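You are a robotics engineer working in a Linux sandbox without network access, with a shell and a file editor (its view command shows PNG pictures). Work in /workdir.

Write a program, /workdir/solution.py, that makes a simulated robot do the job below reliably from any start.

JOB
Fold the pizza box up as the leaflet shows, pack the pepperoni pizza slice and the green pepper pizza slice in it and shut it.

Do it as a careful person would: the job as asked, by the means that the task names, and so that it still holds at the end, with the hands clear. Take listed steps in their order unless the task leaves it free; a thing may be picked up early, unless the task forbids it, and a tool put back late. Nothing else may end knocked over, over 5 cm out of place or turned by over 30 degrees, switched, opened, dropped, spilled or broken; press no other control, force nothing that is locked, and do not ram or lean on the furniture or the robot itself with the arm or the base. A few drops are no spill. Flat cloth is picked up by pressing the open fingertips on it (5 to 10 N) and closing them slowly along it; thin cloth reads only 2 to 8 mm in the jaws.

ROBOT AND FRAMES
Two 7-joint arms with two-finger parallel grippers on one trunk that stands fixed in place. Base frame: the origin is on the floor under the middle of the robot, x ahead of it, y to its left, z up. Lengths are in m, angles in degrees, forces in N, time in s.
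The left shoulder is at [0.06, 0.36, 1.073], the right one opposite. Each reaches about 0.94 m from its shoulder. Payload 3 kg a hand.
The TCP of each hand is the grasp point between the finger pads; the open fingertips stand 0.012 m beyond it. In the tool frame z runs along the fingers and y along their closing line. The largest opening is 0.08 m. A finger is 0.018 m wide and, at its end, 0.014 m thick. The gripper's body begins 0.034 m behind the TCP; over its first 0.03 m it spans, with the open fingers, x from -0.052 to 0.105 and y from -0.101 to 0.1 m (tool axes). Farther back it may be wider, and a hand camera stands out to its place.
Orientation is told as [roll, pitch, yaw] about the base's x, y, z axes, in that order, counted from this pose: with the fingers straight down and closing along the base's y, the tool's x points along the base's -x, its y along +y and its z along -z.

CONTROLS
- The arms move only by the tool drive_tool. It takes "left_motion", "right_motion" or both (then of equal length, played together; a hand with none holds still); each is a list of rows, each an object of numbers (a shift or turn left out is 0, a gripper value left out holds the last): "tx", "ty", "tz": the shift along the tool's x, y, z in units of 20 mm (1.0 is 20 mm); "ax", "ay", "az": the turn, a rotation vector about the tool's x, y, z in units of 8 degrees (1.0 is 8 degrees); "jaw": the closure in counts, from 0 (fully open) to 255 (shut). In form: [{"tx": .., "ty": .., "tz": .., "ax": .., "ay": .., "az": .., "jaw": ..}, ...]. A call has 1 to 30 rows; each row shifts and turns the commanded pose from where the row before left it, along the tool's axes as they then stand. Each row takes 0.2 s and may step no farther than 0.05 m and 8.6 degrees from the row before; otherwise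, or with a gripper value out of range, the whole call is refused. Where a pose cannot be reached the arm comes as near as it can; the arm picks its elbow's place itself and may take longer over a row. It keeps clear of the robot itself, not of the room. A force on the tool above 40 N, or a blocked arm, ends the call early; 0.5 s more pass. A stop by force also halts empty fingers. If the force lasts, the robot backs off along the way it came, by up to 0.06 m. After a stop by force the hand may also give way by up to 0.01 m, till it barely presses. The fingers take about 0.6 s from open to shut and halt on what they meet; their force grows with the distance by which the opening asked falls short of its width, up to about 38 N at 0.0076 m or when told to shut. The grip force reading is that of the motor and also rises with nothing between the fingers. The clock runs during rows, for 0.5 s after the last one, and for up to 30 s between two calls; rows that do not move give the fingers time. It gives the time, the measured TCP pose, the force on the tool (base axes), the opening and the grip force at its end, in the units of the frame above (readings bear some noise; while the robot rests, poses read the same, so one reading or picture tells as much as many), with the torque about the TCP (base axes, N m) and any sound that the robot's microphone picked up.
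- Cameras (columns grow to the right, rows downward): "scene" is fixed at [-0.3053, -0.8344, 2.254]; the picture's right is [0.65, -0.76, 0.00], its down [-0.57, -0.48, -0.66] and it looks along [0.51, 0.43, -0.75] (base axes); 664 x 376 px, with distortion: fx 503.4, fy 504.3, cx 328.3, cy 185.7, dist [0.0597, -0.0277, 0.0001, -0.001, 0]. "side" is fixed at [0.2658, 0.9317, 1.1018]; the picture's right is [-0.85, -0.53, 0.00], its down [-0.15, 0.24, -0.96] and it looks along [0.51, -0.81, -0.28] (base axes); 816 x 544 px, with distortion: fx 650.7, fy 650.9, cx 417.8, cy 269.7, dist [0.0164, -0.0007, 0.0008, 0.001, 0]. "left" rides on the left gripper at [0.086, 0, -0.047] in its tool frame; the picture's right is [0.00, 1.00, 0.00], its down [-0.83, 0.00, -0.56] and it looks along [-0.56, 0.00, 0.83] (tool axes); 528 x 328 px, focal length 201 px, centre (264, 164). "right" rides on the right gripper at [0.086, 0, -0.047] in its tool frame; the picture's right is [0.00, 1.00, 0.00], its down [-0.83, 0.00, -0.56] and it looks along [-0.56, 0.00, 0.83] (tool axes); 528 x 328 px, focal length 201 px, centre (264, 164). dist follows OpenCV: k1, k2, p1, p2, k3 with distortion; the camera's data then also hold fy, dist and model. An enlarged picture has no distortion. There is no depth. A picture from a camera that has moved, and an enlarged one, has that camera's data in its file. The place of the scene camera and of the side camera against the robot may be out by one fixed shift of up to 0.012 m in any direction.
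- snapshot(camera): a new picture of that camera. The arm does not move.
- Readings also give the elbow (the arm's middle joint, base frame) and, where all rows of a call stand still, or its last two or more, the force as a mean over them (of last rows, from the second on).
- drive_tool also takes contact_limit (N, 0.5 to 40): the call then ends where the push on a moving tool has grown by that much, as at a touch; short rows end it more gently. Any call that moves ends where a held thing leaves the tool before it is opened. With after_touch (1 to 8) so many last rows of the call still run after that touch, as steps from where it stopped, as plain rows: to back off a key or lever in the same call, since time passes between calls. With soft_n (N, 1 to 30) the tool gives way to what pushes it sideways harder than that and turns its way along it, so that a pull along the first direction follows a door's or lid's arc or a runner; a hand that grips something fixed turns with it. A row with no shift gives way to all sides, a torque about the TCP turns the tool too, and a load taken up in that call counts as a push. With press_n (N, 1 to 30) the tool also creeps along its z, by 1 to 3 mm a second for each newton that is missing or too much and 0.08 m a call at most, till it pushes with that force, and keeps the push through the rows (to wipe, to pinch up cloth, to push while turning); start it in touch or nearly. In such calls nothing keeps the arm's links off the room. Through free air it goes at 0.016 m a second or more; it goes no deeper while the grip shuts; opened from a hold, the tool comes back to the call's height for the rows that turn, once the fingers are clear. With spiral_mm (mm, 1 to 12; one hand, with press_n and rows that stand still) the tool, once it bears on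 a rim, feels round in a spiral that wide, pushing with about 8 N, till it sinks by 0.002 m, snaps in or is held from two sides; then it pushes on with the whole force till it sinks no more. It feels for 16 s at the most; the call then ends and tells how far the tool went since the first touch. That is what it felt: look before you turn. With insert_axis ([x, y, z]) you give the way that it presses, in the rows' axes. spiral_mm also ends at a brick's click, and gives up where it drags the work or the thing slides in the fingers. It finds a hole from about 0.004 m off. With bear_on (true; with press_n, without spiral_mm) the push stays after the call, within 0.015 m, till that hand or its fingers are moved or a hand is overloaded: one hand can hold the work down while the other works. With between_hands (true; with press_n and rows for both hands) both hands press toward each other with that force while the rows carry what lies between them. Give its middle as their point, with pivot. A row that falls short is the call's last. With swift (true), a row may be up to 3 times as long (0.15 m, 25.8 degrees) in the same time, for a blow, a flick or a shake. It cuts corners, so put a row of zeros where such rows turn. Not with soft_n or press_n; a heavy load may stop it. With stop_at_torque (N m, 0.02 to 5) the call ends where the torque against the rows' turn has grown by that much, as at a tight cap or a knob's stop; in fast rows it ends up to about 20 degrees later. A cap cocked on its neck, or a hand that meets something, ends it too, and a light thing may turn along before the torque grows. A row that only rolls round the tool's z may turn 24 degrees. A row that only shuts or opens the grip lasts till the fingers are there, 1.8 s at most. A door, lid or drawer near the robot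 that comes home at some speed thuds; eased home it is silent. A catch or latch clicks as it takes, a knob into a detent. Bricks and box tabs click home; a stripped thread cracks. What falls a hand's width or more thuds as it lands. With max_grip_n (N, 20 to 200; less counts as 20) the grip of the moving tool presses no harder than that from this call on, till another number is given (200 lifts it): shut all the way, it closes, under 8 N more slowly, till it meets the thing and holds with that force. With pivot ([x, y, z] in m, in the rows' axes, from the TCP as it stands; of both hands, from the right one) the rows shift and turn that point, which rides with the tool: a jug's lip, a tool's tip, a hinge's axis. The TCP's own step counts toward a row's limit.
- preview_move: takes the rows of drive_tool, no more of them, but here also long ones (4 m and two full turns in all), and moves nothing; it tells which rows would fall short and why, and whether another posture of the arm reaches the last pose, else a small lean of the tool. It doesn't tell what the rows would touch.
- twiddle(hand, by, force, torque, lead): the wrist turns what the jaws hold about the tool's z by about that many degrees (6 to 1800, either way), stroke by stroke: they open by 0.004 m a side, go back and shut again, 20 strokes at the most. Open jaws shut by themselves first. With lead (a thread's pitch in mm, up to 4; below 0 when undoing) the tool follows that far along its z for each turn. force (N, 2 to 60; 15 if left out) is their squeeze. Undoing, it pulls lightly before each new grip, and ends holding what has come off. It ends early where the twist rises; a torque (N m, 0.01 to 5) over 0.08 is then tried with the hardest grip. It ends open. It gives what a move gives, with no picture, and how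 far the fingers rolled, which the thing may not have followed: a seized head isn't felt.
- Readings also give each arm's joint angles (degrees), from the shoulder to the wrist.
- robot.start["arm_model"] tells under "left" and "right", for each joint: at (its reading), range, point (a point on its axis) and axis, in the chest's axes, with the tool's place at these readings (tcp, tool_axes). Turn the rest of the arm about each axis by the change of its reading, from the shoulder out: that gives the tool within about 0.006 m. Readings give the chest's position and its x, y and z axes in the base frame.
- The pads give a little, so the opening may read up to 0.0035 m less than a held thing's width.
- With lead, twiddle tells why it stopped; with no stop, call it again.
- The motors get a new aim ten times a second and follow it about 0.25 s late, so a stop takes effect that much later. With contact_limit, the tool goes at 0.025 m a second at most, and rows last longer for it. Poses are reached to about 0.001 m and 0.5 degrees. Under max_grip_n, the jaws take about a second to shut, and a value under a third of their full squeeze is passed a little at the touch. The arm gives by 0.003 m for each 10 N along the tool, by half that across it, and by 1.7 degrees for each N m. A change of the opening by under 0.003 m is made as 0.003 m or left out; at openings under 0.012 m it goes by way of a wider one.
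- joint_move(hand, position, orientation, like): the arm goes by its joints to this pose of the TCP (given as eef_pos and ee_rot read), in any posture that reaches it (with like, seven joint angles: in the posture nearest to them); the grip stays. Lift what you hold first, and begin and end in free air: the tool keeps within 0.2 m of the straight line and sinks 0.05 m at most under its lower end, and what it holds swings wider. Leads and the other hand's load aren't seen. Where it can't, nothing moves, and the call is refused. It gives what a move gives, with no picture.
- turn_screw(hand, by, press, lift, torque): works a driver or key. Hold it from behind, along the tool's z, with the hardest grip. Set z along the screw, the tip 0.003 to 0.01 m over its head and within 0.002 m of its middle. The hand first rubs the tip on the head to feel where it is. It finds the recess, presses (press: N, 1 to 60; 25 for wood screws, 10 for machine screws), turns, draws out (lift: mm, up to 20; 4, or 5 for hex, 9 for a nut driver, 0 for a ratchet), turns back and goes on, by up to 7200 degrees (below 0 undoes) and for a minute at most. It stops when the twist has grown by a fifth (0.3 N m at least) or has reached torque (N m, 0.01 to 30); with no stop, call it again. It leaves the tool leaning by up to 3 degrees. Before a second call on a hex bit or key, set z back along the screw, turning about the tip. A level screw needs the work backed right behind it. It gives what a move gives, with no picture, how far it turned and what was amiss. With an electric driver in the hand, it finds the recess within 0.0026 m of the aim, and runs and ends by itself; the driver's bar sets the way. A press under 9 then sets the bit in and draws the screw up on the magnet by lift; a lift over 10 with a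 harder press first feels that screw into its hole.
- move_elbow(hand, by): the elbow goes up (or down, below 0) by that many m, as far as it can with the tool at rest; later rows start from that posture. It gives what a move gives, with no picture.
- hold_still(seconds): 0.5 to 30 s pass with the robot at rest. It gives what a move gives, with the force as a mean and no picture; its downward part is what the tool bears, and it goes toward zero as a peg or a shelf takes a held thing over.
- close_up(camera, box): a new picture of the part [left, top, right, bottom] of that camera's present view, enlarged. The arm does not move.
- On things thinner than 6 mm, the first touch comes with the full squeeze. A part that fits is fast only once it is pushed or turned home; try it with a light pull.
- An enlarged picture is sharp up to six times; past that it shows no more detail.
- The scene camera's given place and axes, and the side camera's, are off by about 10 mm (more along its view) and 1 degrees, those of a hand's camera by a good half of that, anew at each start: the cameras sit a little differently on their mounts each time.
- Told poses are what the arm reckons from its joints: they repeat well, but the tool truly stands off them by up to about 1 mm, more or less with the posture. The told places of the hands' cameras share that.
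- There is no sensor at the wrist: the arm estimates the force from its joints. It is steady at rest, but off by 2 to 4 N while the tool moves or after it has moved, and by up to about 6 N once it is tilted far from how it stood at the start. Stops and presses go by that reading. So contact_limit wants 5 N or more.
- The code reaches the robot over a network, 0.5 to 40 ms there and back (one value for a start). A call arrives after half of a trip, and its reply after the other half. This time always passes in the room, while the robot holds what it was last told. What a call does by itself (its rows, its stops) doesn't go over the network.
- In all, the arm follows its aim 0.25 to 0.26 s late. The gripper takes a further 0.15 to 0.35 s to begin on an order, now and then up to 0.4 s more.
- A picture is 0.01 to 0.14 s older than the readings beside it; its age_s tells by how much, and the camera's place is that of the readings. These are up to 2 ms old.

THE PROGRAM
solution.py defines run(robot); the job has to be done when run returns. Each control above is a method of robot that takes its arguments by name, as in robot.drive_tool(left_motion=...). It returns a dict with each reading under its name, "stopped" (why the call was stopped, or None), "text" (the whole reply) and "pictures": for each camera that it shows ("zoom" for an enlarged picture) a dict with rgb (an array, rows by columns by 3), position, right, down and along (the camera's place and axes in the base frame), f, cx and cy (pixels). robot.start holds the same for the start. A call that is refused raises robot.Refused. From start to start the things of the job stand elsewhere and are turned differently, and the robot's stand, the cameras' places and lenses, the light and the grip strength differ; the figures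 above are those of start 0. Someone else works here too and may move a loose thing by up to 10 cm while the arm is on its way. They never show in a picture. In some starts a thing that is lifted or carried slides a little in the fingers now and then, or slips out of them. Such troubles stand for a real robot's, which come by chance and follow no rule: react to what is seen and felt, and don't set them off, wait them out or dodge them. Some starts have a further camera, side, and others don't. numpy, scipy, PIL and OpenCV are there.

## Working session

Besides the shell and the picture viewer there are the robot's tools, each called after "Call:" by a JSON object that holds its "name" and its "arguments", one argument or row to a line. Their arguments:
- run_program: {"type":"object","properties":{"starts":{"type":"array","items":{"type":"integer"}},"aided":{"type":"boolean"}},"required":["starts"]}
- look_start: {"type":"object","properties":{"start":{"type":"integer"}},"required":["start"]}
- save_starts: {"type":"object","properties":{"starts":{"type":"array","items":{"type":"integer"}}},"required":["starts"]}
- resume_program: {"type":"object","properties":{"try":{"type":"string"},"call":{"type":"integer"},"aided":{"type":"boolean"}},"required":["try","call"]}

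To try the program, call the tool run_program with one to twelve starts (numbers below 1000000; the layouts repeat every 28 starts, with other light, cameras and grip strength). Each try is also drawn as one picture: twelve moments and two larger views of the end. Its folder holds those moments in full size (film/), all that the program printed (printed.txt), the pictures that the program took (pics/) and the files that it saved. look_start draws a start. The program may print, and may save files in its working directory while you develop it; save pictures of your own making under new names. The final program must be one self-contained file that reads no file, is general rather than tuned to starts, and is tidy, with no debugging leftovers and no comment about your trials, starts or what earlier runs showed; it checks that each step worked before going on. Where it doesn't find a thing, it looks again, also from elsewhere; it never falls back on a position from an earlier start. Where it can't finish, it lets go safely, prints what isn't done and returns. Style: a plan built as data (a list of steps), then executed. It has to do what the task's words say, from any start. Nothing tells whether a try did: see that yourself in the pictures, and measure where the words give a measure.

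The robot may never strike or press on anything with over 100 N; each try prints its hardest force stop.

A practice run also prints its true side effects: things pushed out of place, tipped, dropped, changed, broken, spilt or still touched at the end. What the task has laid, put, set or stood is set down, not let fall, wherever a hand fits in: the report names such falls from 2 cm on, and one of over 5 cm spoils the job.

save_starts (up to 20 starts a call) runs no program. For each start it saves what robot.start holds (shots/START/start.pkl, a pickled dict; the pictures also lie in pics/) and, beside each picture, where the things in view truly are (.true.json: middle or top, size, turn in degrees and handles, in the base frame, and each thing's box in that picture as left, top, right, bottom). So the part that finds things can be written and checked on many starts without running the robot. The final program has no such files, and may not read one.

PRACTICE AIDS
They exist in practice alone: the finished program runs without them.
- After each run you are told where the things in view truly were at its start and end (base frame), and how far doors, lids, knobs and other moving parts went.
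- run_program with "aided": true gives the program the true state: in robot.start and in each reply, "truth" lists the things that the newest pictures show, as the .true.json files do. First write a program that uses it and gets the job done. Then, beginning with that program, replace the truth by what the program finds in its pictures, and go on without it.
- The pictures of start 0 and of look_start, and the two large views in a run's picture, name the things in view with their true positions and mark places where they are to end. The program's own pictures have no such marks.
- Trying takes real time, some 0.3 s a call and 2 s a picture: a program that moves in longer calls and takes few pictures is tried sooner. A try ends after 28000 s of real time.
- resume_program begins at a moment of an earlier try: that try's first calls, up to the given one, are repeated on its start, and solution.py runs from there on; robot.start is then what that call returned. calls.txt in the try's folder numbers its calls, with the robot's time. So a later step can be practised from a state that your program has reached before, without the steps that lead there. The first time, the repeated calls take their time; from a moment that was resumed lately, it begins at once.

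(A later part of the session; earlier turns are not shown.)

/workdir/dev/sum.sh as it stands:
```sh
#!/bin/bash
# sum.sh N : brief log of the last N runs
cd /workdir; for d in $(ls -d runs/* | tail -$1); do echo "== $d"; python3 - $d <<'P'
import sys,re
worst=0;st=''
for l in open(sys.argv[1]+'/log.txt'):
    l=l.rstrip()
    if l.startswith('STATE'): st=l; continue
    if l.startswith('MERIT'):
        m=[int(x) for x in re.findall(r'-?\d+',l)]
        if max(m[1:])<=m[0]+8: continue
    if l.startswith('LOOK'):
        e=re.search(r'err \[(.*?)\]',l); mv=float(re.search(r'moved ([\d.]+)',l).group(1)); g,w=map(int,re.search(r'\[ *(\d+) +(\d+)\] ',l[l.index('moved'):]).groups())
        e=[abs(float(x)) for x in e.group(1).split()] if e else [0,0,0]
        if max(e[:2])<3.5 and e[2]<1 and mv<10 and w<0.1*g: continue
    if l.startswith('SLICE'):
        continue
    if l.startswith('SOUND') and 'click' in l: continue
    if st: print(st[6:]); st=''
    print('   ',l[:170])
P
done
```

Call:
{"name": "run_program", "arguments": {
  "starts": [0,1,3,4,11,16],
  "aided": true
}}

```text
start 0: the program ran to its end; ended at 268 s after 151 calls; force stops 1, the hardest at 40 N; side effects: none; picture: runs/080_start0/film.png
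truly, at the start (base frame, m): pizza box middle [0.713, 0.284, 0.741], turned -180.0 degrees; pepperoni pizza slice middle [0.77, -0.177, 0.761], turned 80.0 degrees; pizza box inside top [0.713, 0.283, 0.743], turned -180.0 degrees; green pepper pizza slice middle [0.614, -0.141, 0.761], turned 75.0 degrees; pizza box right side middle [0.597, 0.284, 0.741], turned to 0.0 degrees (shut 90.0, open 0.0); pizza box right front ear middle [0.597, 0.407, 0.741], turned to -0.0 degrees (shut 90.0, open 0.0); pizza box right back ear middle [0.598, 0.164, 0.741], turned to 0.0 degrees (shut 90.0, open 0.0); pizza box front wall middle [0.713, 0.405, 0.741], turned to -0.0 degrees (shut 90.0, open 0.0); pizza box wall top middle [0.713, 0.433, 0.741], turned to -0.0 degrees (shut 90.0, open 0.0); pizza box back wall middle [0.713, 0.164, 0.741], turned to -0.0 degrees (shut 90.0, open 0.0); pizza box inner wall middle [0.713, 0.46, 0.741], turned to 0.0 degrees (shut 90.0, open 0.0); pizza box left side middle [0.829, 0.285, 0.741], turned to 0.0 degrees (shut 90.0, open 0.0); pizza box left front ear middle [0.828, 0.407, 0.741], turned to -0.0 degrees (shut 90.0, open 0.0); pizza box right lid wing middle [0.608, 0.045, 0.741], turned to 0.0 degrees (shut 90.0, open 0.0); pizza box left back ear middle [0.829, 0.165, 0.741], turned to 0.0 degrees (shut 90.0, open 0.0); pizza box lid middle [0.714, 0.048, 0.741], turned to 0.0 degrees (shut 90.0, open 0.0)
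truly, at the end (base frame, m): pizza box middle [0.772, 0.275, 0.741], turned 173.0 degrees; pepperoni pizza slice middle [0.77, -0.177, 0.761], turned 80.0 degrees; pizza box inside top [0.772, 0.274, 0.743], turned 173.0 degrees; green pepper pizza slice middle [0.614, -0.141, 0.761], turned 75.0 degrees
truly, parts that move: pizza box right side turns from 90 (shut) to 0 (open) degrees: 0 at the start, 0 to 142 on the way, 82.3 at the end; pizza box right front ear turns from 90 (shut) to 0 (open) degrees: -0 at the start, -16.7 to -0 on the way, -5.3 at the end; pizza box right back ear turns from 90 (shut) to 0 (open) degrees: 0 at the start, -16.7 to 0 on the way, -5.3 at the end; pizza box front wall turns from 90 (shut) to 0 (open) degrees: -0 at the start, -0 to 0.4 on the way, 0 at the end; pizza box wall top turns from 90 (shut) to 0 (open) degrees: -0 at the start, -0 to -0 on the way, -0 at the end; pizza box back wall turns from 90 (shut) to 0 (open) degrees: -0 at the start, -0 to 0.1 on the way, 0 at the end; pizza box inner wall turns from 90 (shut) to 0 (open) degrees: 0 at the start, 0 to 0 on the way, -0 at the end; pizza box left side turns from 90 (shut) to 0 (open) degrees: 0 at the start, 0 to 0.2 on the way, 0.2 at the end

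start 1: the program ran to its end; ended at 715 s after 346 calls; force stops 0; side effects: none; picture: runs/080_start1/film.png
truly, at the start (base frame, m): pizza box middle [0.642, 0.087, 0.741], turned -3.0 degrees; pepperoni pizza slice middle [0.618, -0.292, 0.761], turned -115.0 degrees; pizza box inside top [0.642, 0.088, 0.743], turned -3.0 degrees; green pepper pizza slice middle [0.759, -0.367, 0.761], turned -120.0 degrees; pizza box left back ear middle [0.532, 0.212, 0.741], turned to 0.0 degrees (shut 90.0, open 0.0); pizza box back wall middle [0.648, 0.207, 0.741], turned to -0.0 degrees (shut 90.0, open 0.0); pizza box left side middle [0.526, 0.092, 0.741], turned to 0.0 degrees (shut 90.0, open 0.0); pizza box left lid wing middle [0.548, 0.331, 0.741], turned to 0.0 degrees (shut 90.0, open 0.0); pizza box lid middle [0.653, 0.323, 0.741], turned to 0.0 degrees (shut 90.0, open 0.0); pizza box right back ear middle [0.763, 0.201, 0.741], turned to 0.0 degrees (shut 90.0, open 0.0); pizza box right side middle [0.757, 0.081, 0.741], turned to 0.0 degrees (shut 90.0, open 0.0); pizza box left front ear middle [0.521, -0.03, 0.741], turned to -0.0 degrees (shut 90.0, open 0.0); serving board middle [0.688, -0.329, 0.746], turned -118.0 degrees; pizza box front wall middle [0.636, -0.034, 0.741], turned to -0.0 degrees (shut 90.0, open 0.0); pizza box wall top middle [0.635, -0.061, 0.741], turned to -0.0 degrees (shut 90.0, open 0.0); pizza box right lid wing middle [0.759, 0.321, 0.741], turned to 0.0 degrees (shut 90.0, open 0.0)
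truly, at the end (base frame, m): pizza box middle [0.573, 0.141, 0.741], turned -3.0 degrees; pepperoni pizza slice middle [0.618, -0.292, 0.761], turned -115.0 degrees; pizza box inside top [0.573, 0.143, 0.743], turned -3.0 degrees; green pepper pizza slice middle [0.759, -0.367, 0.761], turned -120.0 degrees; pizza box left lid wing middle [0.479, 0.386, 0.742], turned to 0.1 degrees (shut 90.0, open 0.0); pizza box lid flap middle [0.589, 0.488, 0.742], turned to 0.0 degrees (shut 90.0, open 0.0); pizza box lid middle [0.584, 0.377, 0.741], turned to -0.0 degrees (shut 90.0, open 0.0); pizza box left back ear middle [0.511, 0.24, 0.768], turned to 84.3 degrees (shut 90.0, open 0.0)
truly, parts that move: pizza box left back ear turns from 90 (shut) to 0 (open) degrees: 0 at the start, -17.1 to 143 on the way, 84.3 at the end; pizza box back wall turns from 90 (shut) to 0 (open) degrees: -0 at the start, -0.8 to 0.2 on the way, 0 at the end; pizza box left side turns from 90 (shut) to 0 (open) degrees: 0 at the start, 0 to 142.2 on the way, 84.9 at the end; pizza box left lid wing turns from 90 (shut) to 0 (open) degrees: 0 at the start, 0 to 0.1 on the way, 0.1 at the end; pizza box lid turns from 90 (shut) to 0 (open) degrees: 0 at the start, -0.2 to 0.3 on the way, -0 at the end; pizza box right back ear turns from 90 (shut) to 0 (open) degrees: 0 at the start, -9.3 to 142.7 on the way, 83.7 at the end; pizza box right side turns from 90 (shut) to 0 (open) degrees: 0 at the start, 0 to 139 on the way, 83.1 at the end; pizza box left front ear turns from 90 (shut) to 0 (open) degrees: -0 at the start, -17.1 to 147.6 on the way, 87.3 at the end

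start 3: the program ran to its end; ended at 1083 s after 538 calls; force stops 1, the hardest at 40 N; side effects: none; picture: runs/080_start3/film.png
truly, at the start (base frame, m): pizza box middle [0.7, 0.198, 0.741], turned -8.0 degrees; pepperoni pizza slice middle [0.737, -0.217, 0.761], turned -95.0 degrees; pizza box inside top [0.7, 0.2, 0.743], turned -8.0 degrees; green pepper pizza slice middle [0.896, -0.24, 0.761], turned -100.0 degrees; pizza box left side middle [0.585, 0.214, 0.741], turned to 0.0 degrees (shut 90.0, open 0.0); pizza box left back ear middle [0.602, 0.333, 0.741], turned to 0.0 degrees (shut 90.0, open 0.0); pizza box back wall middle [0.716, 0.318, 0.741], turned to -0.0 degrees (shut 90.0, open 0.0); pizza box left front ear middle [0.569, 0.092, 0.741], turned to -0.0 degrees (shut 90.0, open 0.0); pizza box left lid wing middle [0.627, 0.45, 0.741], turned to 0.0 degrees (shut 90.0, open 0.0); pizza box front wall middle [0.684, 0.079, 0.741], turned to -0.0 degrees (shut 90.0, open 0.0); pizza box lid middle [0.732, 0.432, 0.741], turned to 0.0 degrees (shut 90.0, open 0.0); pizza box wall top middle [0.68, 0.051, 0.741], turned to -0.0 degrees (shut 90.0, open 0.0); pizza box inner wall middle [0.676, 0.025, 0.741], turned to 0.0 degrees (shut 90.0, open 0.0); pizza box right side middle [0.815, 0.183, 0.741], turned to 0.0 degrees (shut 90.0, open 0.0); pizza box right back ear middle [0.83, 0.302, 0.741], turned to 0.0 degrees (shut 90.0, open 0.0); pizza box right lid wing middle [0.837, 0.421, 0.741], turned to 0.0 degrees (shut 90.0, open 0.0)
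truly, at the end (base frame, m): pizza box middle [0.663, 0.049, 0.741], turned 82.0 degrees; pepperoni pizza slice middle [0.618, 0.053, 0.752], turned -9.0 degrees; pizza box inside top [0.661, 0.05, 0.743], turned 82.0 degrees; green pepper pizza slice middle [0.695, 0.044, 0.752], turned -8.0 degrees
truly, parts that move: pizza box left side turns from 90 (shut) to 0 (open) degrees: 0 at the start, 0 to 139.8 on the way, 89.6 at the end; pizza box left back ear turns from 90 (shut) to 0 (open) degrees: 0 at the start, -10.9 to 143.9 on the way, 89.5 at the end; pizza box back wall turns from 90 (shut) to 0 (open) degrees: -0 at the start, -0.2 to 90.5 on the way, 88.1 at the end; pizza box left front ear turns from 90 (shut) to 0 (open) degrees: -0 at the start, -10.9 to 147.2 on the way, 89.6 at the end; pizza box left lid wing turns from 90 (shut) to 0 (open) degrees: 0 at the start, -0.2 to 99.4 on the way, 87.7 at the end; pizza box front wall turns from 90 (shut) to 0 (open) degrees: -0 at the start, -0.2 to 90.7 on the way, 89.5 at the end; pizza box lid turns from 90 (shut) to 0 (open) degrees: 0 at the start, -1.5 to 89.7 on the way, 89.7 at the end; pizza box wall top turns from 90 (shut) to 0 (open) degrees: -0 at the start, -0 to 91.2 on the way, 79.3 at the end

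start 4: the program ran to its end; ended at 944 s after 477 calls; force stops 2, the hardest at 40 N; side effects: none; picture: runs/080_start4/film.png
truly, at the start (base frame, m): pizza box middle [0.681, 0.253, 0.741], turned 29.0 degrees; pepperoni pizza slice middle [0.693, -0.055, 0.761], turned -88.0 degrees; pizza box inside top [0.68, 0.255, 0.743], turned 29.0 degrees; green pepper pizza slice middle [0.853, -0.057, 0.761], turned -93.0 degrees; pizza box left back ear middle [0.521, 0.302, 0.741], turned to 0.0 degrees (shut 90.0, open 0.0); pizza box back wall middle [0.622, 0.359, 0.741], turned to -0.0 degrees (shut 90.0, open 0.0); pizza box left side middle [0.58, 0.197, 0.741], turned to 0.0 degrees (shut 90.0, open 0.0); pizza box left lid wing middle [0.471, 0.41, 0.741], turned to 0.0 degrees (shut 90.0, open 0.0); pizza box lid middle [0.565, 0.459, 0.741], turned to 0.0 degrees (shut 90.0, open 0.0); pizza box right back ear middle [0.723, 0.415, 0.741], turned to 0.0 degrees (shut 90.0, open 0.0); pizza box right lid wing middle [0.656, 0.514, 0.741], turned to 0.0 degrees (shut 90.0, open 0.0); pizza box right side middle [0.782, 0.31, 0.741], turned to 0.0 degrees (shut 90.0, open 0.0); pizza box left front ear middle [0.64, 0.09, 0.741], turned to -0.0 degrees (shut 90.0, open 0.0); serving board middle [0.773, -0.056, 0.746], turned -91.0 degrees; pizza box lid flap middle [0.511, 0.556, 0.741], turned to 0.0 degrees (shut 90.0, open 0.0); pizza box front wall middle [0.74, 0.148, 0.741], turned to -0.0 degrees (shut 90.0, open 0.0)
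truly, at the end (base frame, m): pizza box middle [0.569, 0.133, 0.741], turned 86.0 degrees; pepperoni pizza slice middle [0.693, -0.055, 0.761], turned -88.0 degrees; pizza box inside top [0.567, 0.133, 0.743], turned 86.0 degrees; green pepper pizza slice middle [0.853, -0.057, 0.761], turned -93.0 degrees; pizza box right lid wing middle [0.356, 0.253, 0.814], turned to 0.3 degrees (shut 90.0, open 0.0); pizza box lid flap middle [0.275, 0.152, 0.877], turned to 64.8 degrees (shut 90.0, open 0.0)
truly, parts that move: pizza box left back ear turns from 90 (shut) to 0 (open) degrees: 0 at the start, -14 to 142.3 on the way, 84.6 at the end; pizza box back wall turns from 90 (shut) to 0 (open) degrees: -0 at the start, -0.5 to 83.9 on the way, 31.4 at the end; pizza box left side turns from 90 (shut) to 0 (open) degrees: 0 at the start, 0 to 141.3 on the way, 89.8 at the end; pizza box left lid wing turns from 90 (shut) to 0 (open) degrees: 0 at the start, 0 to 0.1 on the way, 0.1 at the end; pizza box lid turns from 90 (shut) to 0 (open) degrees: 0 at the start, -1.6 to 9.3 on the way, -1.6 at the end; pizza box right back ear turns from 90 (shut) to 0 (open) degrees: 0 at the start, -12.5 to 140.4 on the way, 82.9 at the end; pizza box right lid wing turns from 90 (shut) to 0 (open) degrees: 0 at the start, 0 to 0.3 on the way, 0.3 at the end; pizza box right side turns from 90 (shut) to 0 (open) degrees: 0 at the start, 0 to 140.6 on the way, 88.7 at the end

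start 11: the program ran to its end; ended at 1014 s after 501 calls; force stops 1, the hardest at 40 N; side effects: none; picture: runs/080_start11/film.png
truly, at the start (base frame, m): pizza box middle [0.692, 0.393, 0.741], turned 8.0 degrees; pepperoni pizza slice middle [0.841, -0.092, 0.761], turned 151.0 degrees; pizza box inside top [0.692, 0.394, 0.743], turned 8.0 degrees; green pepper pizza slice middle [0.756, -0.227, 0.761], turned 146.0 degrees; pizza box left side middle [0.578, 0.377, 0.741], turned to 0.0 degrees (shut 90.0, open 0.0); pizza box left front ear middle [0.595, 0.255, 0.741], turned to -0.0 degrees (shut 90.0, open 0.0); serving board middle [0.799, -0.16, 0.746], turned 148.0 degrees; pizza box left back ear middle [0.561, 0.496, 0.741], turned to 0.0 degrees (shut 90.0, open 0.0); pizza box front wall middle [0.709, 0.273, 0.741], turned to -0.0 degrees (shut 90.0, open 0.0); pizza box wall top middle [0.713, 0.246, 0.741], turned to -0.0 degrees (shut 90.0, open 0.0); pizza box inner wall middle [0.717, 0.219, 0.741], turned to 0.0 degrees (shut 90.0, open 0.0); pizza box back wall middle [0.676, 0.512, 0.741], turned to -0.0 degrees (shut 90.0, open 0.0); pizza box left lid wing middle [0.554, 0.615, 0.741], turned to 0.0 degrees (shut 90.0, open 0.0); pizza box right side middle [0.807, 0.409, 0.741], turned to 0.0 degrees (shut 90.0, open 0.0); pizza box right front ear middle [0.824, 0.288, 0.741], turned to -0.0 degrees (shut 90.0, open 0.0); pizza box lid middle [0.66, 0.627, 0.741], turned to 0.0 degrees (shut 90.0, open 0.0)
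truly, at the end (base frame, m): pizza box middle [0.649, 0.06, 0.741], turned 85.0 degrees; pepperoni pizza slice middle [0.841, -0.092, 0.761], turned 151.0 degrees; pizza box inside top [0.647, 0.06, 0.743], turned 85.0 degrees; green pepper pizza slice middle [0.756, -0.227, 0.761], turned 146.0 degrees; pizza box right lid wing middle [0.443, 0.175, 0.825], turned to 57.3 degrees (shut 90.0, open 0.0)
truly, parts that move: pizza box left side turns from 90 (shut) to 0 (open) degrees: 0 at the start, 0 to 142.5 on the way, 89.9 at the end; pizza box left front ear turns from 90 (shut) to 0 (open) degrees: -0 at the start, -18.1 to 147.7 on the way, 89.6 at the end; pizza box left back ear turns from 90 (shut) to 0 (open) degrees: 0 at the start, -18.1 to 144.3 on the way, 85 at the end; pizza box front wall turns from 90 (shut) to 0 (open) degrees: -0 at the start, -0.1 to 90.7 on the way, 89.5 at the end; pizza box wall top turns from 90 (shut) to 0 (open) degrees: -0 at the start, -0 to 95.6 on the way, 80.4 at the end; pizza box inner wall turns from 90 (shut) to 0 (open) degrees: 0 at the start, 0 to 110.6 on the way, 98.6 at the end; pizza box back wall turns from 90 (shut) to 0 (open) degrees: -0 at the start, -0.3 to 84.9 on the way, 29.7 at the end; pizza box left lid wing turns from 90 (shut) to 0 (open) degrees: 0 at the start, 0 to 98.8 on the way, 57.3 at the end

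start 16: the program ran to its end; ended at 1144 s after 590 calls; force stops 2, the hardest at 40 N; side effects: none; picture: runs/080_start16/film.png
truly, at the start (base frame, m): pizza box middle [0.571, 0.301, 0.741], turned -8.0 degrees; pepperoni pizza slice middle [0.789, -0.085, 0.761], turned 75.0 degrees; pizza box inside top [0.571, 0.303, 0.743], turned -8.0 degrees; green pepper pizza slice middle [0.637, -0.034, 0.761], turned 70.0 degrees; pizza box back wall middle [0.587, 0.421, 0.741], turned to -0.0 degrees (shut 90.0, open 0.0); pizza box left back ear middle [0.473, 0.436, 0.741], turned to 0.0 degrees (shut 90.0, open 0.0); pizza box right back ear middle [0.701, 0.404, 0.741], turned to 0.0 degrees (shut 90.0, open 0.0); pizza box left side middle [0.456, 0.317, 0.741], turned to 0.0 degrees (shut 90.0, open 0.0); pizza box lid middle [0.603, 0.535, 0.741], turned to 0.0 degrees (shut 90.0, open 0.0); pizza box right side middle [0.685, 0.285, 0.741], turned to 0.0 degrees (shut 90.0, open 0.0); serving board middle [0.713, -0.06, 0.746], turned 72.0 degrees; pizza box left lid wing middle [0.499, 0.553, 0.741], turned to 0.0 degrees (shut 90.0, open 0.0); pizza box right lid wing middle [0.708, 0.524, 0.741], turned to 0.0 degrees (shut 90.0, open 0.0); pizza box front wall middle [0.554, 0.182, 0.741], turned to -0.0 degrees (shut 90.0, open 0.0); pizza box left front ear middle [0.439, 0.196, 0.741], turned to -0.0 degrees (shut 90.0, open 0.0); pizza box wall top middle [0.55, 0.155, 0.741], turned to -0.0 degrees (shut 90.0, open 0.0)
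truly, at the end (base frame, m): pizza box middle [0.581, 0.147, 0.741], turned 86.0 degrees; pepperoni pizza slice middle [0.613, 0.144, 0.752], turned 176.0 degrees; pizza box inside top [0.579, 0.147, 0.743], turned 86.0 degrees; green pepper pizza slice middle [0.535, 0.149, 0.752], turned 176.0 degrees; pizza box right back ear middle [0.492, 0.219, 0.766], turned to 89.5 degrees (shut 90.0, open 0.0)
truly, parts that move: pizza box back wall turns from 90 (shut) to 0 (open) degrees: -0 at the start, -0.3 to 90.5 on the way, 88.2 at the end; pizza box left back ear turns from 90 (shut) to 0 (open) degrees: 0 at the start, -15 to 141.6 on the way, 89.5 at the end; pizza box right back ear turns from 90 (shut) to 0 (open) degrees: 0 at the start, -22.6 to 141.1 on the way, 89.5 at the end; pizza box left side turns from 90 (shut) to 0 (open) degrees: 0 at the start, 0 to 141.7 on the way, 89.5 at the end; pizza box lid turns from 90 (shut) to 0 (open) degrees: 0 at the start, -2.4 to 89.4 on the way, 89.4 at the end; pizza box right side turns from 90 (shut) to 0 (open) degrees: 0 at the start, 0 to 144.2 on the way, 89.4 at the end; pizza box left lid wing turns from 90 (shut) to 0 (open) degrees: 0 at the start, 0 to 99.1 on the way, 87.7 at the end; pizza box right lid wing turns from 90 (shut) to 0 (open) degrees: 0 at the start, 0 to 99 on the way, 87.6 at the end
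```

```bash
cd /workdir; dev/sum.sh 6 | cut -c1-190 | grep -v "^      *[0-9]* " | head -150
```

```text
== runs/080_start0
8 gauge the left camera
    CAL 19 left [-2.5 -0.   2.6  0.2  0.2  0.5] err [-0.7  0.6 -0.1]
19 fold up one side
    LOOK 67 l [735. 281. 178.] moved 15.6 err [ 0.1  1.1 -0. ] [129   1] Rside=37 | Rside=35
    STOP 85 drive_tool stopped in row 3 (left hand): the force on the tool passed its limit at 40 N (the readings are from after the stop); the commanded pose is now the meas
    Could not fold up one side: stopped in row 3 (left hand): the force on the tool passed its limit at 40 N (the readings are from after the stop); the commanded pose is now
92 fold up one side
    MERIT [ 81  81  75  26  74  81 261]
    LOOK 94 l [771. 274. 173.] moved 46.4 err [0.5 1.2 0.2] [261   0] Rside=71 | Rbear=-5 Rfear=-5 Rside=84
94 fold up one side
    LOOK 96 l [783. 272. 171.] moved 16.5 err [-11.9   2.1  -1.8] [90  8] Rside=71 | Rbear=-5 Rfear=-5 Rside=84
    REFUSED 103 drive_tool row 2 steps farther than a row can; nothing moved
    Could not fold up one side: row 2 steps farther than a row can; nothing moved.
109 fold up one side
    MERIT [265 243 244 202  72 311 313]
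    LOOK 111 l [772. 274. 173.] moved 14.8 err [-0.4  0.8 -0. ] [317   2] Rbear=-4 Rfear=-3 Rside=73 | Rbear=-5 Rfear=-5 Rside=84
111 fold up one side
    LOOK 113 l [780. 273. 172.] moved 10.0 err [-8.2  1.5 -1.2] [104   4] Rbear=-4 Rfear=-9 Rside=73 | Rbear=-5 Rfear=-5 Rside=84
    REFUSED 120 drive_tool row 2 steps farther than a row can; nothing moved
    Could not fold up one side: row 2 steps farther than a row can; nothing moved.
126 fold up one side
    LOOK 128 l [771. 274. 173.] moved 10.7 err [0.2 1.1 0. ] [317   3] Rbear=-4 Rfear=-3 Rside=73 | Rbear=-5 Rfear=-5 Rside=84
128 fold up one side
    LOOK 130 l [780. 272. 172.] moved 10.8 err [-8.3  1.9 -1.1] [106   3] Rbear=-4 Rfear=-8 Rside=73 | Rbear=-5 Rfear=-5 Rside=84
    REFUSED 137 drive_tool row 2 steps farther than a row can; nothing moved
    Could not fold up one side: row 2 steps farther than a row can; nothing moved.
143 fold up one side
    LOOK 145 l [772. 274. 173.] moved 10.2 err [-0.3  1.1 -0. ] [318   0] Rbear=-5 Rfear=-3 Rside=73 | Rbear=-5 Rfear=-5 Rside=82
    Not done: fold up one side; fold up the other side; gauge the right camera; fold in the back ears; fold in the front ears; roll the front wall over the ears and lock it; 
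    TIMES 199 31 {'joint_move': 29, 'njoint_move': 19, 'snapshot': 10, 'nsnapshot': 19, 'drive_tool': 94, 'ndrive_tool': 107, 'hold_still': 16, 'nhold_still': 3}
== runs/080_start1
8 gauge the left camera
    CAL 19 left [ 1.2  1.2  7.1  0.1 -0.6 -0.1] err [0.9 0.  0.2]
19 fold up one side
    MERIT [140 162 163]
    LOOK 89 l [693.  86.  -2.] moved 30.6 err [0.8 1.4 0. ] [163   0] Lbear=-4 Lside=77 | Lbear=-5 Lfear=-5 Lside=84
89 fold up the other side
    SLIDE [693.   85.6  -2.4] -> [652.  103.7  -2.4] [611.  121.9  -2.5] [570.  140.   -2.5] left -1 -90
    LOOK 92 l [698.  83.  -3.] moved 7.2 err [ 5.9 -0.8 -0.8] [103  13] Lbear=-7 Lfear=-4 Lside=77 | Lbear=-5 Lfear=-5 Lside=84
    LOOK 152 l [549. 143.  -3.] moved 17.4 err [1.4 2.  0.2] [67  0] Lbear=-6 Lfear=-4 Lside=77 Rside=40 | Lbear=-5 Lfear=-5 Lside=77 Rside=39
    MERIT [-97 -84 -89]
    MERIT [102  30 158]
    LOOK 174 l [525. 138.  -3.] moved 24.5 err [ 0.1 -3.8  0. ] [164   3] Lbear=-6 Lfear=-4 Lside=77 Rside=79 | Lbear=-5 Lfear=-5 Lside=77 Rside=81
174 gauge the right camera
    CAL 185 right [ 2.   0.2 -0.5 -0.   0.1  0.1] err [-1.5  1.5 -0.1]
185 fold in the back ears
    SLIDE [523.9 143.7  -2.7] -> [600.  160.   -2.7] [600.  160.   -2.5] [570.  140.   -2.5] right -1 -90
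255 roll the front wall over the ears and lock it
    Could not roll the front wall over the ears and lock it: the tabs did not click home.
302 roll the front wall over the ears and lock it
    LOOK 304 l [573. 142.  -3.] moved 2.8 err [0.8 0.3 0.1] [180  21] fwall=60 Lbear=86 Lfear=86 Lside=77 Rbear=86 Rfear=86 Rside=80 | fwall=52 innerwall=71 Lbear=84 Lfear=87
304 roll the front wall over the ears and lock it
    LOST 307 left [49 46] fwall=52 innerwall=71 Lbear=84 Lfear=87 Lside=85 Rbear=84 Rfear=85 Rside=83 walltop=39
    Could not roll the front wall over the ears and lock it: the box is not where it was.
314 roll the front wall over the ears and lock it
    LOOK 316 l [574. 142.  -3.] moved 0.8 err [ 1.2  0.6 -0. ] [182  22] fwall=60 Lbear=86 Lfear=86 Lside=77 Rbear=86 Rfear=86 Rside=80 | fwall=52 innerwall=71 Lbear=84 Lfear
316 roll the front wall over the ears and lock it
    LOST 319 left [47 46] fwall=52 innerwall=71 Lbear=84 Lfear=87 Lside=85 Rbear=84 Rfear=85 Rside=83 walltop=39
    Could not roll the front wall over the ears and lock it: the box is not where it was.
326 roll the front wall over the ears and lock it
    LOOK 328 l [574. 142.  -3.] moved 0.7 err [1.1 0.2 0.2] [178  22] fwall=60 Lbear=86 Lfear=86 Lside=77 Rbear=86 Rfear=86 Rside=80 | fwall=52 innerwall=71 Lbear=84 Lfear=87
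328 roll the front wall over the ears and lock it
    LOST 331 left [50 57] fwall=52 innerwall=71 Lbear=84 Lfear=87 Lside=85 Rbear=84 Rfear=85 Rside=83 walltop=39
    Could not roll the front wall over the ears and lock it: the box is not where it was.
338 roll the front wall over the ears and lock it
    LOOK 340 l [573. 141.  -3.] moved 0.5 err [ 0.7 -0.2  0.2] [176  22] fwall=60 Lbear=86 Lfear=86 Lside=77 Rbear=86 Rfear=86 Rside=80 | fwall=52 innerwall=71 Lbear=84 Lfear
    Not done: roll the front wall over the ears and lock it; raise the back wall and the lid; bend the lid's flap; bend the lid's right wing; bend the lid's left wing; pack o
    TIMES 532 51 {'joint_move': 73, 'njoint_move': 39, 'snapshot': 23, 'nsnapshot': 42, 'drive_tool': 312, 'ndrive_tool': 255, 'hold_still': 45, 'nhold_still': 10}
== runs/080_start11
8 gauge the left camera
    CAL 20 left [ 3.9  2.7 -1.5  0.2  0.3 -0.5] err [-0.5 -0.4 -0. ]
20 fold up one side
    STOP 65 drive_tool stopped in row 4 (left hand): the force on the tool passed its limit at 40 N (the readings are from after the stop); the commanded pose is now the meas
    Could not fold up one side: stopped in row 4 (left hand): the force on the tool passed its limit at 40 N (the readings are from after the stop); the commanded pose is now
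71 fold up one side
    MERIT [171 198 199 190 172 172 -57]
97 fold up the other side
    SLIDE [712.7 395.3   8.3] -> [691.8 300.2   6.2] [670.9 205.1   4.1] [650. 110.   2.] left -1 -90
    LOOK 160 l [623. 113.   2.] moved 19.3 err [-0.3  0.4  0.1] [69  0] Lbear=-7 Lside=84 Rside=41 | Lbear=-6 Lfear=-6 Lside=84 Rside=40
    MERIT [-137  -85  -84]
    MERIT [ 81  -7 100]
    LOOK 182 l [606. 112.   2.] moved 18.1 err [-0.6 -0.3  0.2] [122  11] Lbear=-7 Lside=84 Rfear=-8 Rside=81 | Lbear=-6 Lfear=-6 Lside=84 Rbear=-10 Rfear=-10 Rside=86
182 gauge the right camera
    LOOK 184 l [601. 108.   3.] moved 7.3 err [-5.1 -3.9  0.9] [64  8] Lbear=-7 Lside=84 Rfear=-11 Rside=81 | Lbear=-6 Lfear=-6 Lside=84 Rbear=-10 Rfear=-10 Rside=86
    CAL 193 right [ -0.3  -0.8 -14.2   0.3  -0.4  -0.8] err [0.5 1.5 0.8]
193 fold in the back ears
    SLIDE [606.7 113.4   2.6] -> [690.  160.    2.6] [690. 160.   2.] [650. 100.   2.] left -1 -90
    LOOK 208 l [649. 101.   2.] moved 2.1 err [-0.6 -0.6  0.1] [91 10] Lbear=-6 Lside=84 Rbear=-11 Rfear=-11 Rside=86 | Lbear=-6 Lfear=-6 Lside=84 Rbear=-10 Rfear=-10 Rside=8
237 fold in the front ears
    SLIDE [647.2 101.    2.1] -> [654.8 120.7  -4.3] [662.4 140.3 -10.6] [670. 160. -17.] left -1 -90
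305 raise the back wall and the lid
329 bend the lid's flap
    SLIDE [669.3 161.4 -16.7] -> [669.5 157.6  -4.4] [669.8 153.8   7.8] [670. 150.  20.] right -1 90
366 bend the lid's right wing
    SLIDE [670.3 152.9  21.8] -> [690.  120.   21.8] [690.  120.   84.5] [650.   60.   84.5] right -1 -90
429 pack one slice
    Could not pack one slice: the green pepper slice has been moved.
447 pack one slice
    Could not pack one slice: the green pepper slice has been moved.
463 pack one slice
    Could not pack one slice: the green pepper slice has been moved.
479 pack one slice
    Could not pack one slice: the green pepper slice has been moved.
493 pack one slice
    Not done: pack one slice; pack the other slice; swing the lid over with its wings inside; shut the lid with its flap inside.
    TIMES 734 65 {'joint_move': 115, 'njoint_move': 69, 'snapshot': 32, 'nsnapshot': 64, 'drive_tool': 428, 'ndrive_tool': 350, 'hold_still': 72, 'nhold_still': 14, 'close_up
== runs/080_start16
8 gauge the left camera
    CAL 20 left [ 5.7  2.2  9.3 -0.4 -0.   0.4] err [-2.   0.2  0.3]
20 fold up one side
    STOP 51 drive_tool stopped in row 3 (left hand): the force on the tool passed its limit at 40 N (the readings are from after the stop); the commanded pose is now the meas
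    Could not fold up one side: stopped in row 3 (left hand): the force on the tool passed its limit at 40 N (the readings are from after the stop); the commanded pose is now
59 fold up one side
    LOOK 85 l [593. 301.  -7.] moved 17.3 err [-1.9  1.1  0.5] [111   0] Lside=39 | Lside=36
    STOP 94 drive_tool stopped in row 6 (left hand): the force on the tool passed its limit at 40 N (the readings are from after the stop); the commanded pose is now the meas
    Could not fold up one side: stopped in row 6 (left hand): the force on the tool passed its limit at 40 N (the readings are from after the stop); the commanded pose is now
102 fold up one side
    LOOK 126 l [626. 300.  -6.] moved 28.4 err [-2.6  1.9 -0. ] [117   2] Lside=84 | Lside=83
126 fold up the other side
    SLIDE [625.9 300.2  -6.3] -> [570.  280.   -6.3] [570.  280.   -5.5] [550.  290.   -5.5] left -1 -90
    LOOK 189 l [531. 293.  -5.] moved 14.0 err [-1.6  1.1  0.5] [70  0] Lfear=-5 Lside=84 Rside=34 | Lside=84 Rside=34
211 gauge the right camera
    CAL 223 right [-2.9 -6.6  2.5  0.1 -0.1 -0.1] err [-0.6  0.1  0.1]
223 fold in the back ears
    SLIDE [522.2 293.5  -5.7] -> [600.  280.   -5.7] [600.  280.   -5.5] [550.  290.   -5.5] left -1 -90
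326 raise the back wall and the lid
    SLIDE [551.4 290.4  -5.2] -> [577.6 247.   -2.8] [603.8 203.5  -0.4] [630. 160.   2.] left -1 -90
387 bend the lid's right wing
    SLIDE [631.4 161.1   2.8] -> [600.  200.    2.8] [600. 200.  83.] [550. 200.  83.] left -1 -90
430 bend the lid's left wing
    SLIDE [551.5 199.8  83. ] -> [561.  183.2  83.7] [570.5 166.6  84.3] [580. 150.  85.] left 1 -90
471 pack one slice
    STOP 490 drive_tool stopped in row 4 (right hand): the held thing left the tool; the commanded pose is now the measured one
    PLACED [1.6 0.  0. ]
499 pack the other slice
    STOP 515 drive_tool stopped in row 4 (right hand): the held thing left the tool; the commanded pose is now the measured one
    PLACED [0.7 0.5 0.3]
524 swing the lid over with its wings inside
552 shut the lid with its flap inside
    MERIT [203  61 225]
    The box is folded, packed and shut.
    TIMES 824 73 {'joint_move': 119, 'njoint_move': 72, 'snapshot': 34, 'nsnapshot': 67, 'drive_tool': 483, 'ndrive_tool': 419, 'hold_still': 84, 'nhold_still': 16, 'close_up
== runs/080_start3
8 gauge the left camera
    CAL 19 left [-0.3  3.1 -7.5  0.5  0.5 -0.5] err [-0.1 -0.4  0.1]
19 fold up one side
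    STOP 40 drive_tool stopped in row 2 (left hand): the force on the tool passed its limit at 40 N (the readings are from after the stop); the commanded pose is now the meas
    Could not fold up one side: stopped in row 2 (left hand): the force on the tool passed its limit at 40 N (the readings are from after the stop); the commanded pose is now
46 fold up one side
```

```bash
cd /workdir && dev/sum.sh 2 | cut -c1-150 | grep -v "^      *[0-9]* " | head -80; for s in 3 4 11 16; do echo "-- $s"; grep -E "^  [0-9]+ (45|98.0|held|free|80|135|152.0) l" runs/080_start$s/log.txt | cut -c1-170; done
```

```text
== runs/080_start3
8 gauge the left camera
    CAL 19 left [-0.3  3.1 -7.5  0.5  0.5 -0.5] err [-0.1 -0.4  0.1]
19 fold up one side
    STOP 40 drive_tool stopped in row 2 (left hand): the force on the tool passed its limit at 40 N (the readings are from after the stop); the comman
    Could not fold up one side: stopped in row 2 (left hand): the force on the tool passed its limit at 40 N (the readings are from after the stop); t
46 fold up one side
    MERIT [185 229 229 191 185 185 -90]
96 fold up the other side
    LOOK 144 l [691. 200.  -9.] moved 18.7 err [ 0.5  0.5 -0.2] [74  0] Lside=84 Rside=40 | Lside=82 Rside=39
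    MERIT [111  43 137]
    LOOK 166 l [662. 205.  -9.] moved 29.6 err [ 0.1 -0.3  0.1] [145   4] Lside=84 Rbear=-4 Rfear=-2 Rside=79 | Lside=82 Rbear=-4 Rfear=-4 Rside=84
166 gauge the right camera
    CAL 177 right [ 1.7 -0.8  1.7 -0.6  0.4 -0.6] err [-0.6  0.9 -0. ]
204 fold in the front ears
    SLIDE [660.3 204.8  -9.1] -> [690.  160.   -9.1] [690.  160.   -7.5] [660.  110.   -7.5] left -1 -90
272 raise the back wall and the lid
296 bend the lid's flap
    SLIDE [660.4 110.7  -7.5] -> [663.6 123.8   1.7] [666.8 136.9  10.8] [670. 150.  20.] left -1 -90
334 bend the lid's right wing
    SLIDE [670.5 150.6  20. ] -> [690. 120.  20.] [690. 120.  82.] [660.  50.  82.] left -1 -90
401 pack one slice
    STOP 420 drive_tool stopped in row 1 (right hand): the held thing left the tool; the commanded pose is now the measured one
    PLACED [2.6 0.  0.8]
428 pack the other slice
    FETCH {'yaw': np.float64(-90.0), 'along': np.float64(-45.0), 'lean': np.float64(10.0), 'tilt': 0, 'name': None, 'rest': None} 27.09310741219508 [ 
    STOP 444 drive_tool stopped in row 4 (right hand): the held thing left the tool; the commanded pose is now the measured one
    STOP 465 drive_tool stopped in row 4 (right hand): the held thing left the tool; the commanded pose is now the measured one
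    PLACED [0.6 0.6 1. ]
474 swing the lid over with its wings inside
501 shut the lid with its flap inside
    MERIT [243  36 265]
    The box is folded, packed and shut.
    TIMES 798 66 {'joint_move': 118, 'njoint_move': 67, 'snapshot': 32, 'nsnapshot': 62, 'drive_tool': 463, 'ndrive_tool': 377, 'hold_still': 84, 'nho
== runs/080_start4
8 gauge the left camera
    CAL 20 left [ 0.5 -5.4  4.9 -0.3  0.   0.3] err [1.  0.9 0.4]
20 fold up one side
    STOP 51 drive_tool stopped in row 3 (left hand): the force on the tool passed its limit at 40 N (the readings are from after the stop); the comman
    Could not fold up one side: stopped in row 3 (left hand): the force on the tool passed its limit at 40 N (the readings are from after the stop); t
59 fold up one side
    STOP 68 drive_tool stopped in row 2 (left hand): the force on the tool passed its limit at 40 N (the readings are from after the stop); the comman
    Could not fold up one side: stopped in row 2 (left hand): the force on the tool passed its limit at 40 N (the readings are from after the stop); t
76 fold up one side
    LOOK 124 l [706. 270.  29.] moved 13.8 err [-0.3  2.5  0.1] [166   0] Lside=83 | Lside=84
124 fold up the other side
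    SLIDE [705.5 270.1  29.4] -> [653.7 266.7  19.4] [601.8 263.4   9.5] [550.  260.   -0.5] left -1 -90
    LOOK 187 l [528. 259.  -1.] moved 16.3 err [2.  1.1 0. ] [73  0] Lfear=-4 Lside=83 Rside=40 | Lside=83 Rside=39
    MERIT [103  53 162]
    LOOK 209 l [500. 255.  -1.] moved 27.7 err [ 0.7 -4.2  0. ] [168   3] Lfear=-4 Lside=83 Rside=78 | Lside=82 Rside=82
209 gauge the right camera
    CAL 220 right [-5.3  0.2 -8.8  0.1  0.5 -0.5] err [ 0.9 -2.3 -0. ]
220 fold in the back ears
    SLIDE [500.7 256.7  -0.6] -> [660.  240.   -0.6] [660.  240.   -0.5] [550.  260.   -0.5] left -1 -90
318 raise the back wall and the lid
342 bend the lid's flap
    SLIDE [552.1 262.4  -0.1] -> [574.7 224.9   6.6] [597.4 187.5  13.3] [620. 150.  20.] left -1 -90
380 bend the lid's right wing
    SLIDE [622.2 149.7  20.6] -> [600.  160.   20.6] [600. 160.  85.] [570. 130.  85.] left -1 -90
    REFUSED 407 joint_move it found no way there; nothing moved
    Could not bend the lid's right wing: it found no way there; nothing moved.
417 bend the lid's right wing
    REFUSED 425 joint_move it found no way there; nothing moved
    Could not bend the lid's right wing: it found no way there; nothing moved.
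435 bend the lid's right wing
    REFUSED 443 joint_move it found no way there; nothing moved
    Could not bend the lid's right wing: it found no way there; nothing moved.
453 bend the lid's right wing
    REFUSED 461 joint_move it found no way there; nothing moved
    Could not bend the lid's right wing: it found no way there; nothing moved.
469 bend the lid's right wing
    Not done: bend the lid's right wing; bend the lid's left wing; pack one slice; pack the other slice; swing the lid over with its wings inside; shu
    TIMES 695 64 {'joint_move': 107, 'njoint_move': 61, 'snapshot': 29, 'nsnapshot': 57, 'drive_tool': 403, 'ndrive_tool': 339, 'hold_still': 62, 'nho
-- 3
  282 45 l [-91.5  24.1 111.7] e [-0.  -0.   1.1] F [1. 2. 1.] w 2.7 24 err [  0.2 -33.1   0.2] bwall=31 lid=9
  284 98.0 l [-92.  140.2 136.4] e [-0.5  0.1  0.4] F [2. 3. 1.] w 2.7 24 err [   0.7 -113.6    0.2] bwall=85 lid=6
  286 held l [-91.8 140.6 136. ] e [-0.3  0.4 -0.1] F [2. 3. 0.] w 2.7 25 err [   0.7 -113.6    0.2] bwall=85 lid=6
  292 free l [-92.  -31.7 116.7] e [-0.5  0.3 -0.8] F [ 3. -0. -2.] w 29.7 0 err [-0.8 -1.7 -0.2] bwall=32
  486 80 l [106.2 124.6 170.5] e [ 0.5  0.2 -0.9] F [ 3. -2. -0.] w 0.0 18 err [-0.5 -1.3 -0.1] bwall=74 Lwing=58 lid=5 flap=65 Rwing=58
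  489 135 l [ 92.9  -3.  126.9] e [ 2.5 -0.2 -0. ] F [ 6. -1.  2.] w 0.0 19 err [-0.2  2.9 -0. ] Lwing=88 lid=43 flap=65 Rwing=89
  492 152.0 l [ 92.7 -20.5  94.1] e [ 2.2  0.4 -0.4] F [ 7. -2.  1.] w 0.0 19 err [ 0.3  2.  -0. ] Lwing=88 lid=61 flap=65 Rwing=89
-- 4
  328 45 l [-91.4  24.2 112. ] e [0.  0.1 1.3] F [ 2. -0.  1.] w 2.7 27 err [  0.2 -30.1   0.5] bwall=33 lid=8
  330 98.0 l [-91.6 140.3 136.1] e [-0.1  0.2  0.1] F [2. 2. 0.] w 2.7 26 err [   2.4 -111.5    1. ] bwall=84 lid=9
  332 held l [-91.6 140.2 136.1] e [-0.1  0.1  0.1] F [ 2.  2. -0.] w 2.7 27 err [   3.  -111.3    1.3] bwall=84 lid=9
  338 free l [-92.  -31.4 116.6] e [-0.5  0.6 -0.9] F [-0. -0. -2.] w 29.6 0 err [-0.2  0.9 -0.2] bwall=32
-- 11
  315 45 l [-91.4  24.7 111.5] e [0.1 0.6 0.9] F [-2. -1. -1.] w 2.8 29 err [  0.5 -31.9   0.3] bwall=35 lid=6
  317 98.0 l [-91.6 141.1 136.2] e [-0.2  0.9  0.1] F [-1. -1. -1.] w 2.8 28 err [   1.1 -112.9    0.2] bwall=85 lid=8
  319 held l [-91.7 140.9 136.3] e [-0.2  0.7  0.2] F [-1. -1. -1.] w 2.8 29 err [   1.  -112.5    0.2] bwall=85 lid=8
  325 free l [-92.2 -31.6 117.1] e [-0.6  0.4 -0.4] F [-3. -1. -2.] w 29.8 0 err [-0.4 -1.7  0. ] bwall=32
-- 16
  350 45 l [-91.2  24.2 111.6] e [0.3 0.1 1. ] F [ 0. -3.  2.] w 2.7 41 err [ -1.1 -30.1   0.6] bwall=39 lid=4
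  352 98.0 l [-91.1 140.1 136.5] e [ 0.4 -0.   0.4] F [-2. -4.  0.] w 2.7 41 err [   0.  -110.3    0.6] bwall=87 lid=9
  354 held l [-91.2 140.3 136.2] e [0.3 0.2 0.1] F [-2. -4.  0.] w 2.7 41 err [   0.  -110.3    0.6] bwall=87 lid=9
  360 free l [-91.8 -32.  116.9] e [-0.3 -0.  -0.6] F [0. 0. 1.] w 29.6 0 err [-1.5 -1.2 -0.1] bwall=32
  537 80 l [105.4 124.9 171.1] e [-0.3  0.6 -0.3] F [-3.  2.  2.] w 0.0 32 err [0.7 1.7 0.1] bwall=73 Lwing=58 lid=5 flap=65 Rwing=57
  540 135 l [ 92.4  -2.4 127.2] e [2.  0.4 0.4] F [0. 1. 3.] w 0.0 32 err [0.7 2.1 0.1] Lwing=90 lid=44 flap=65 Rwing=89
  543 152.0 l [ 92.7 -20.9  94.8] e [2.2 0.1 0.3] F [-0.  2.  3.] w 0.0 31 err [0.7 1.7 0.1] Lwing=90 lid=61 flap=65 Rwing=88
```

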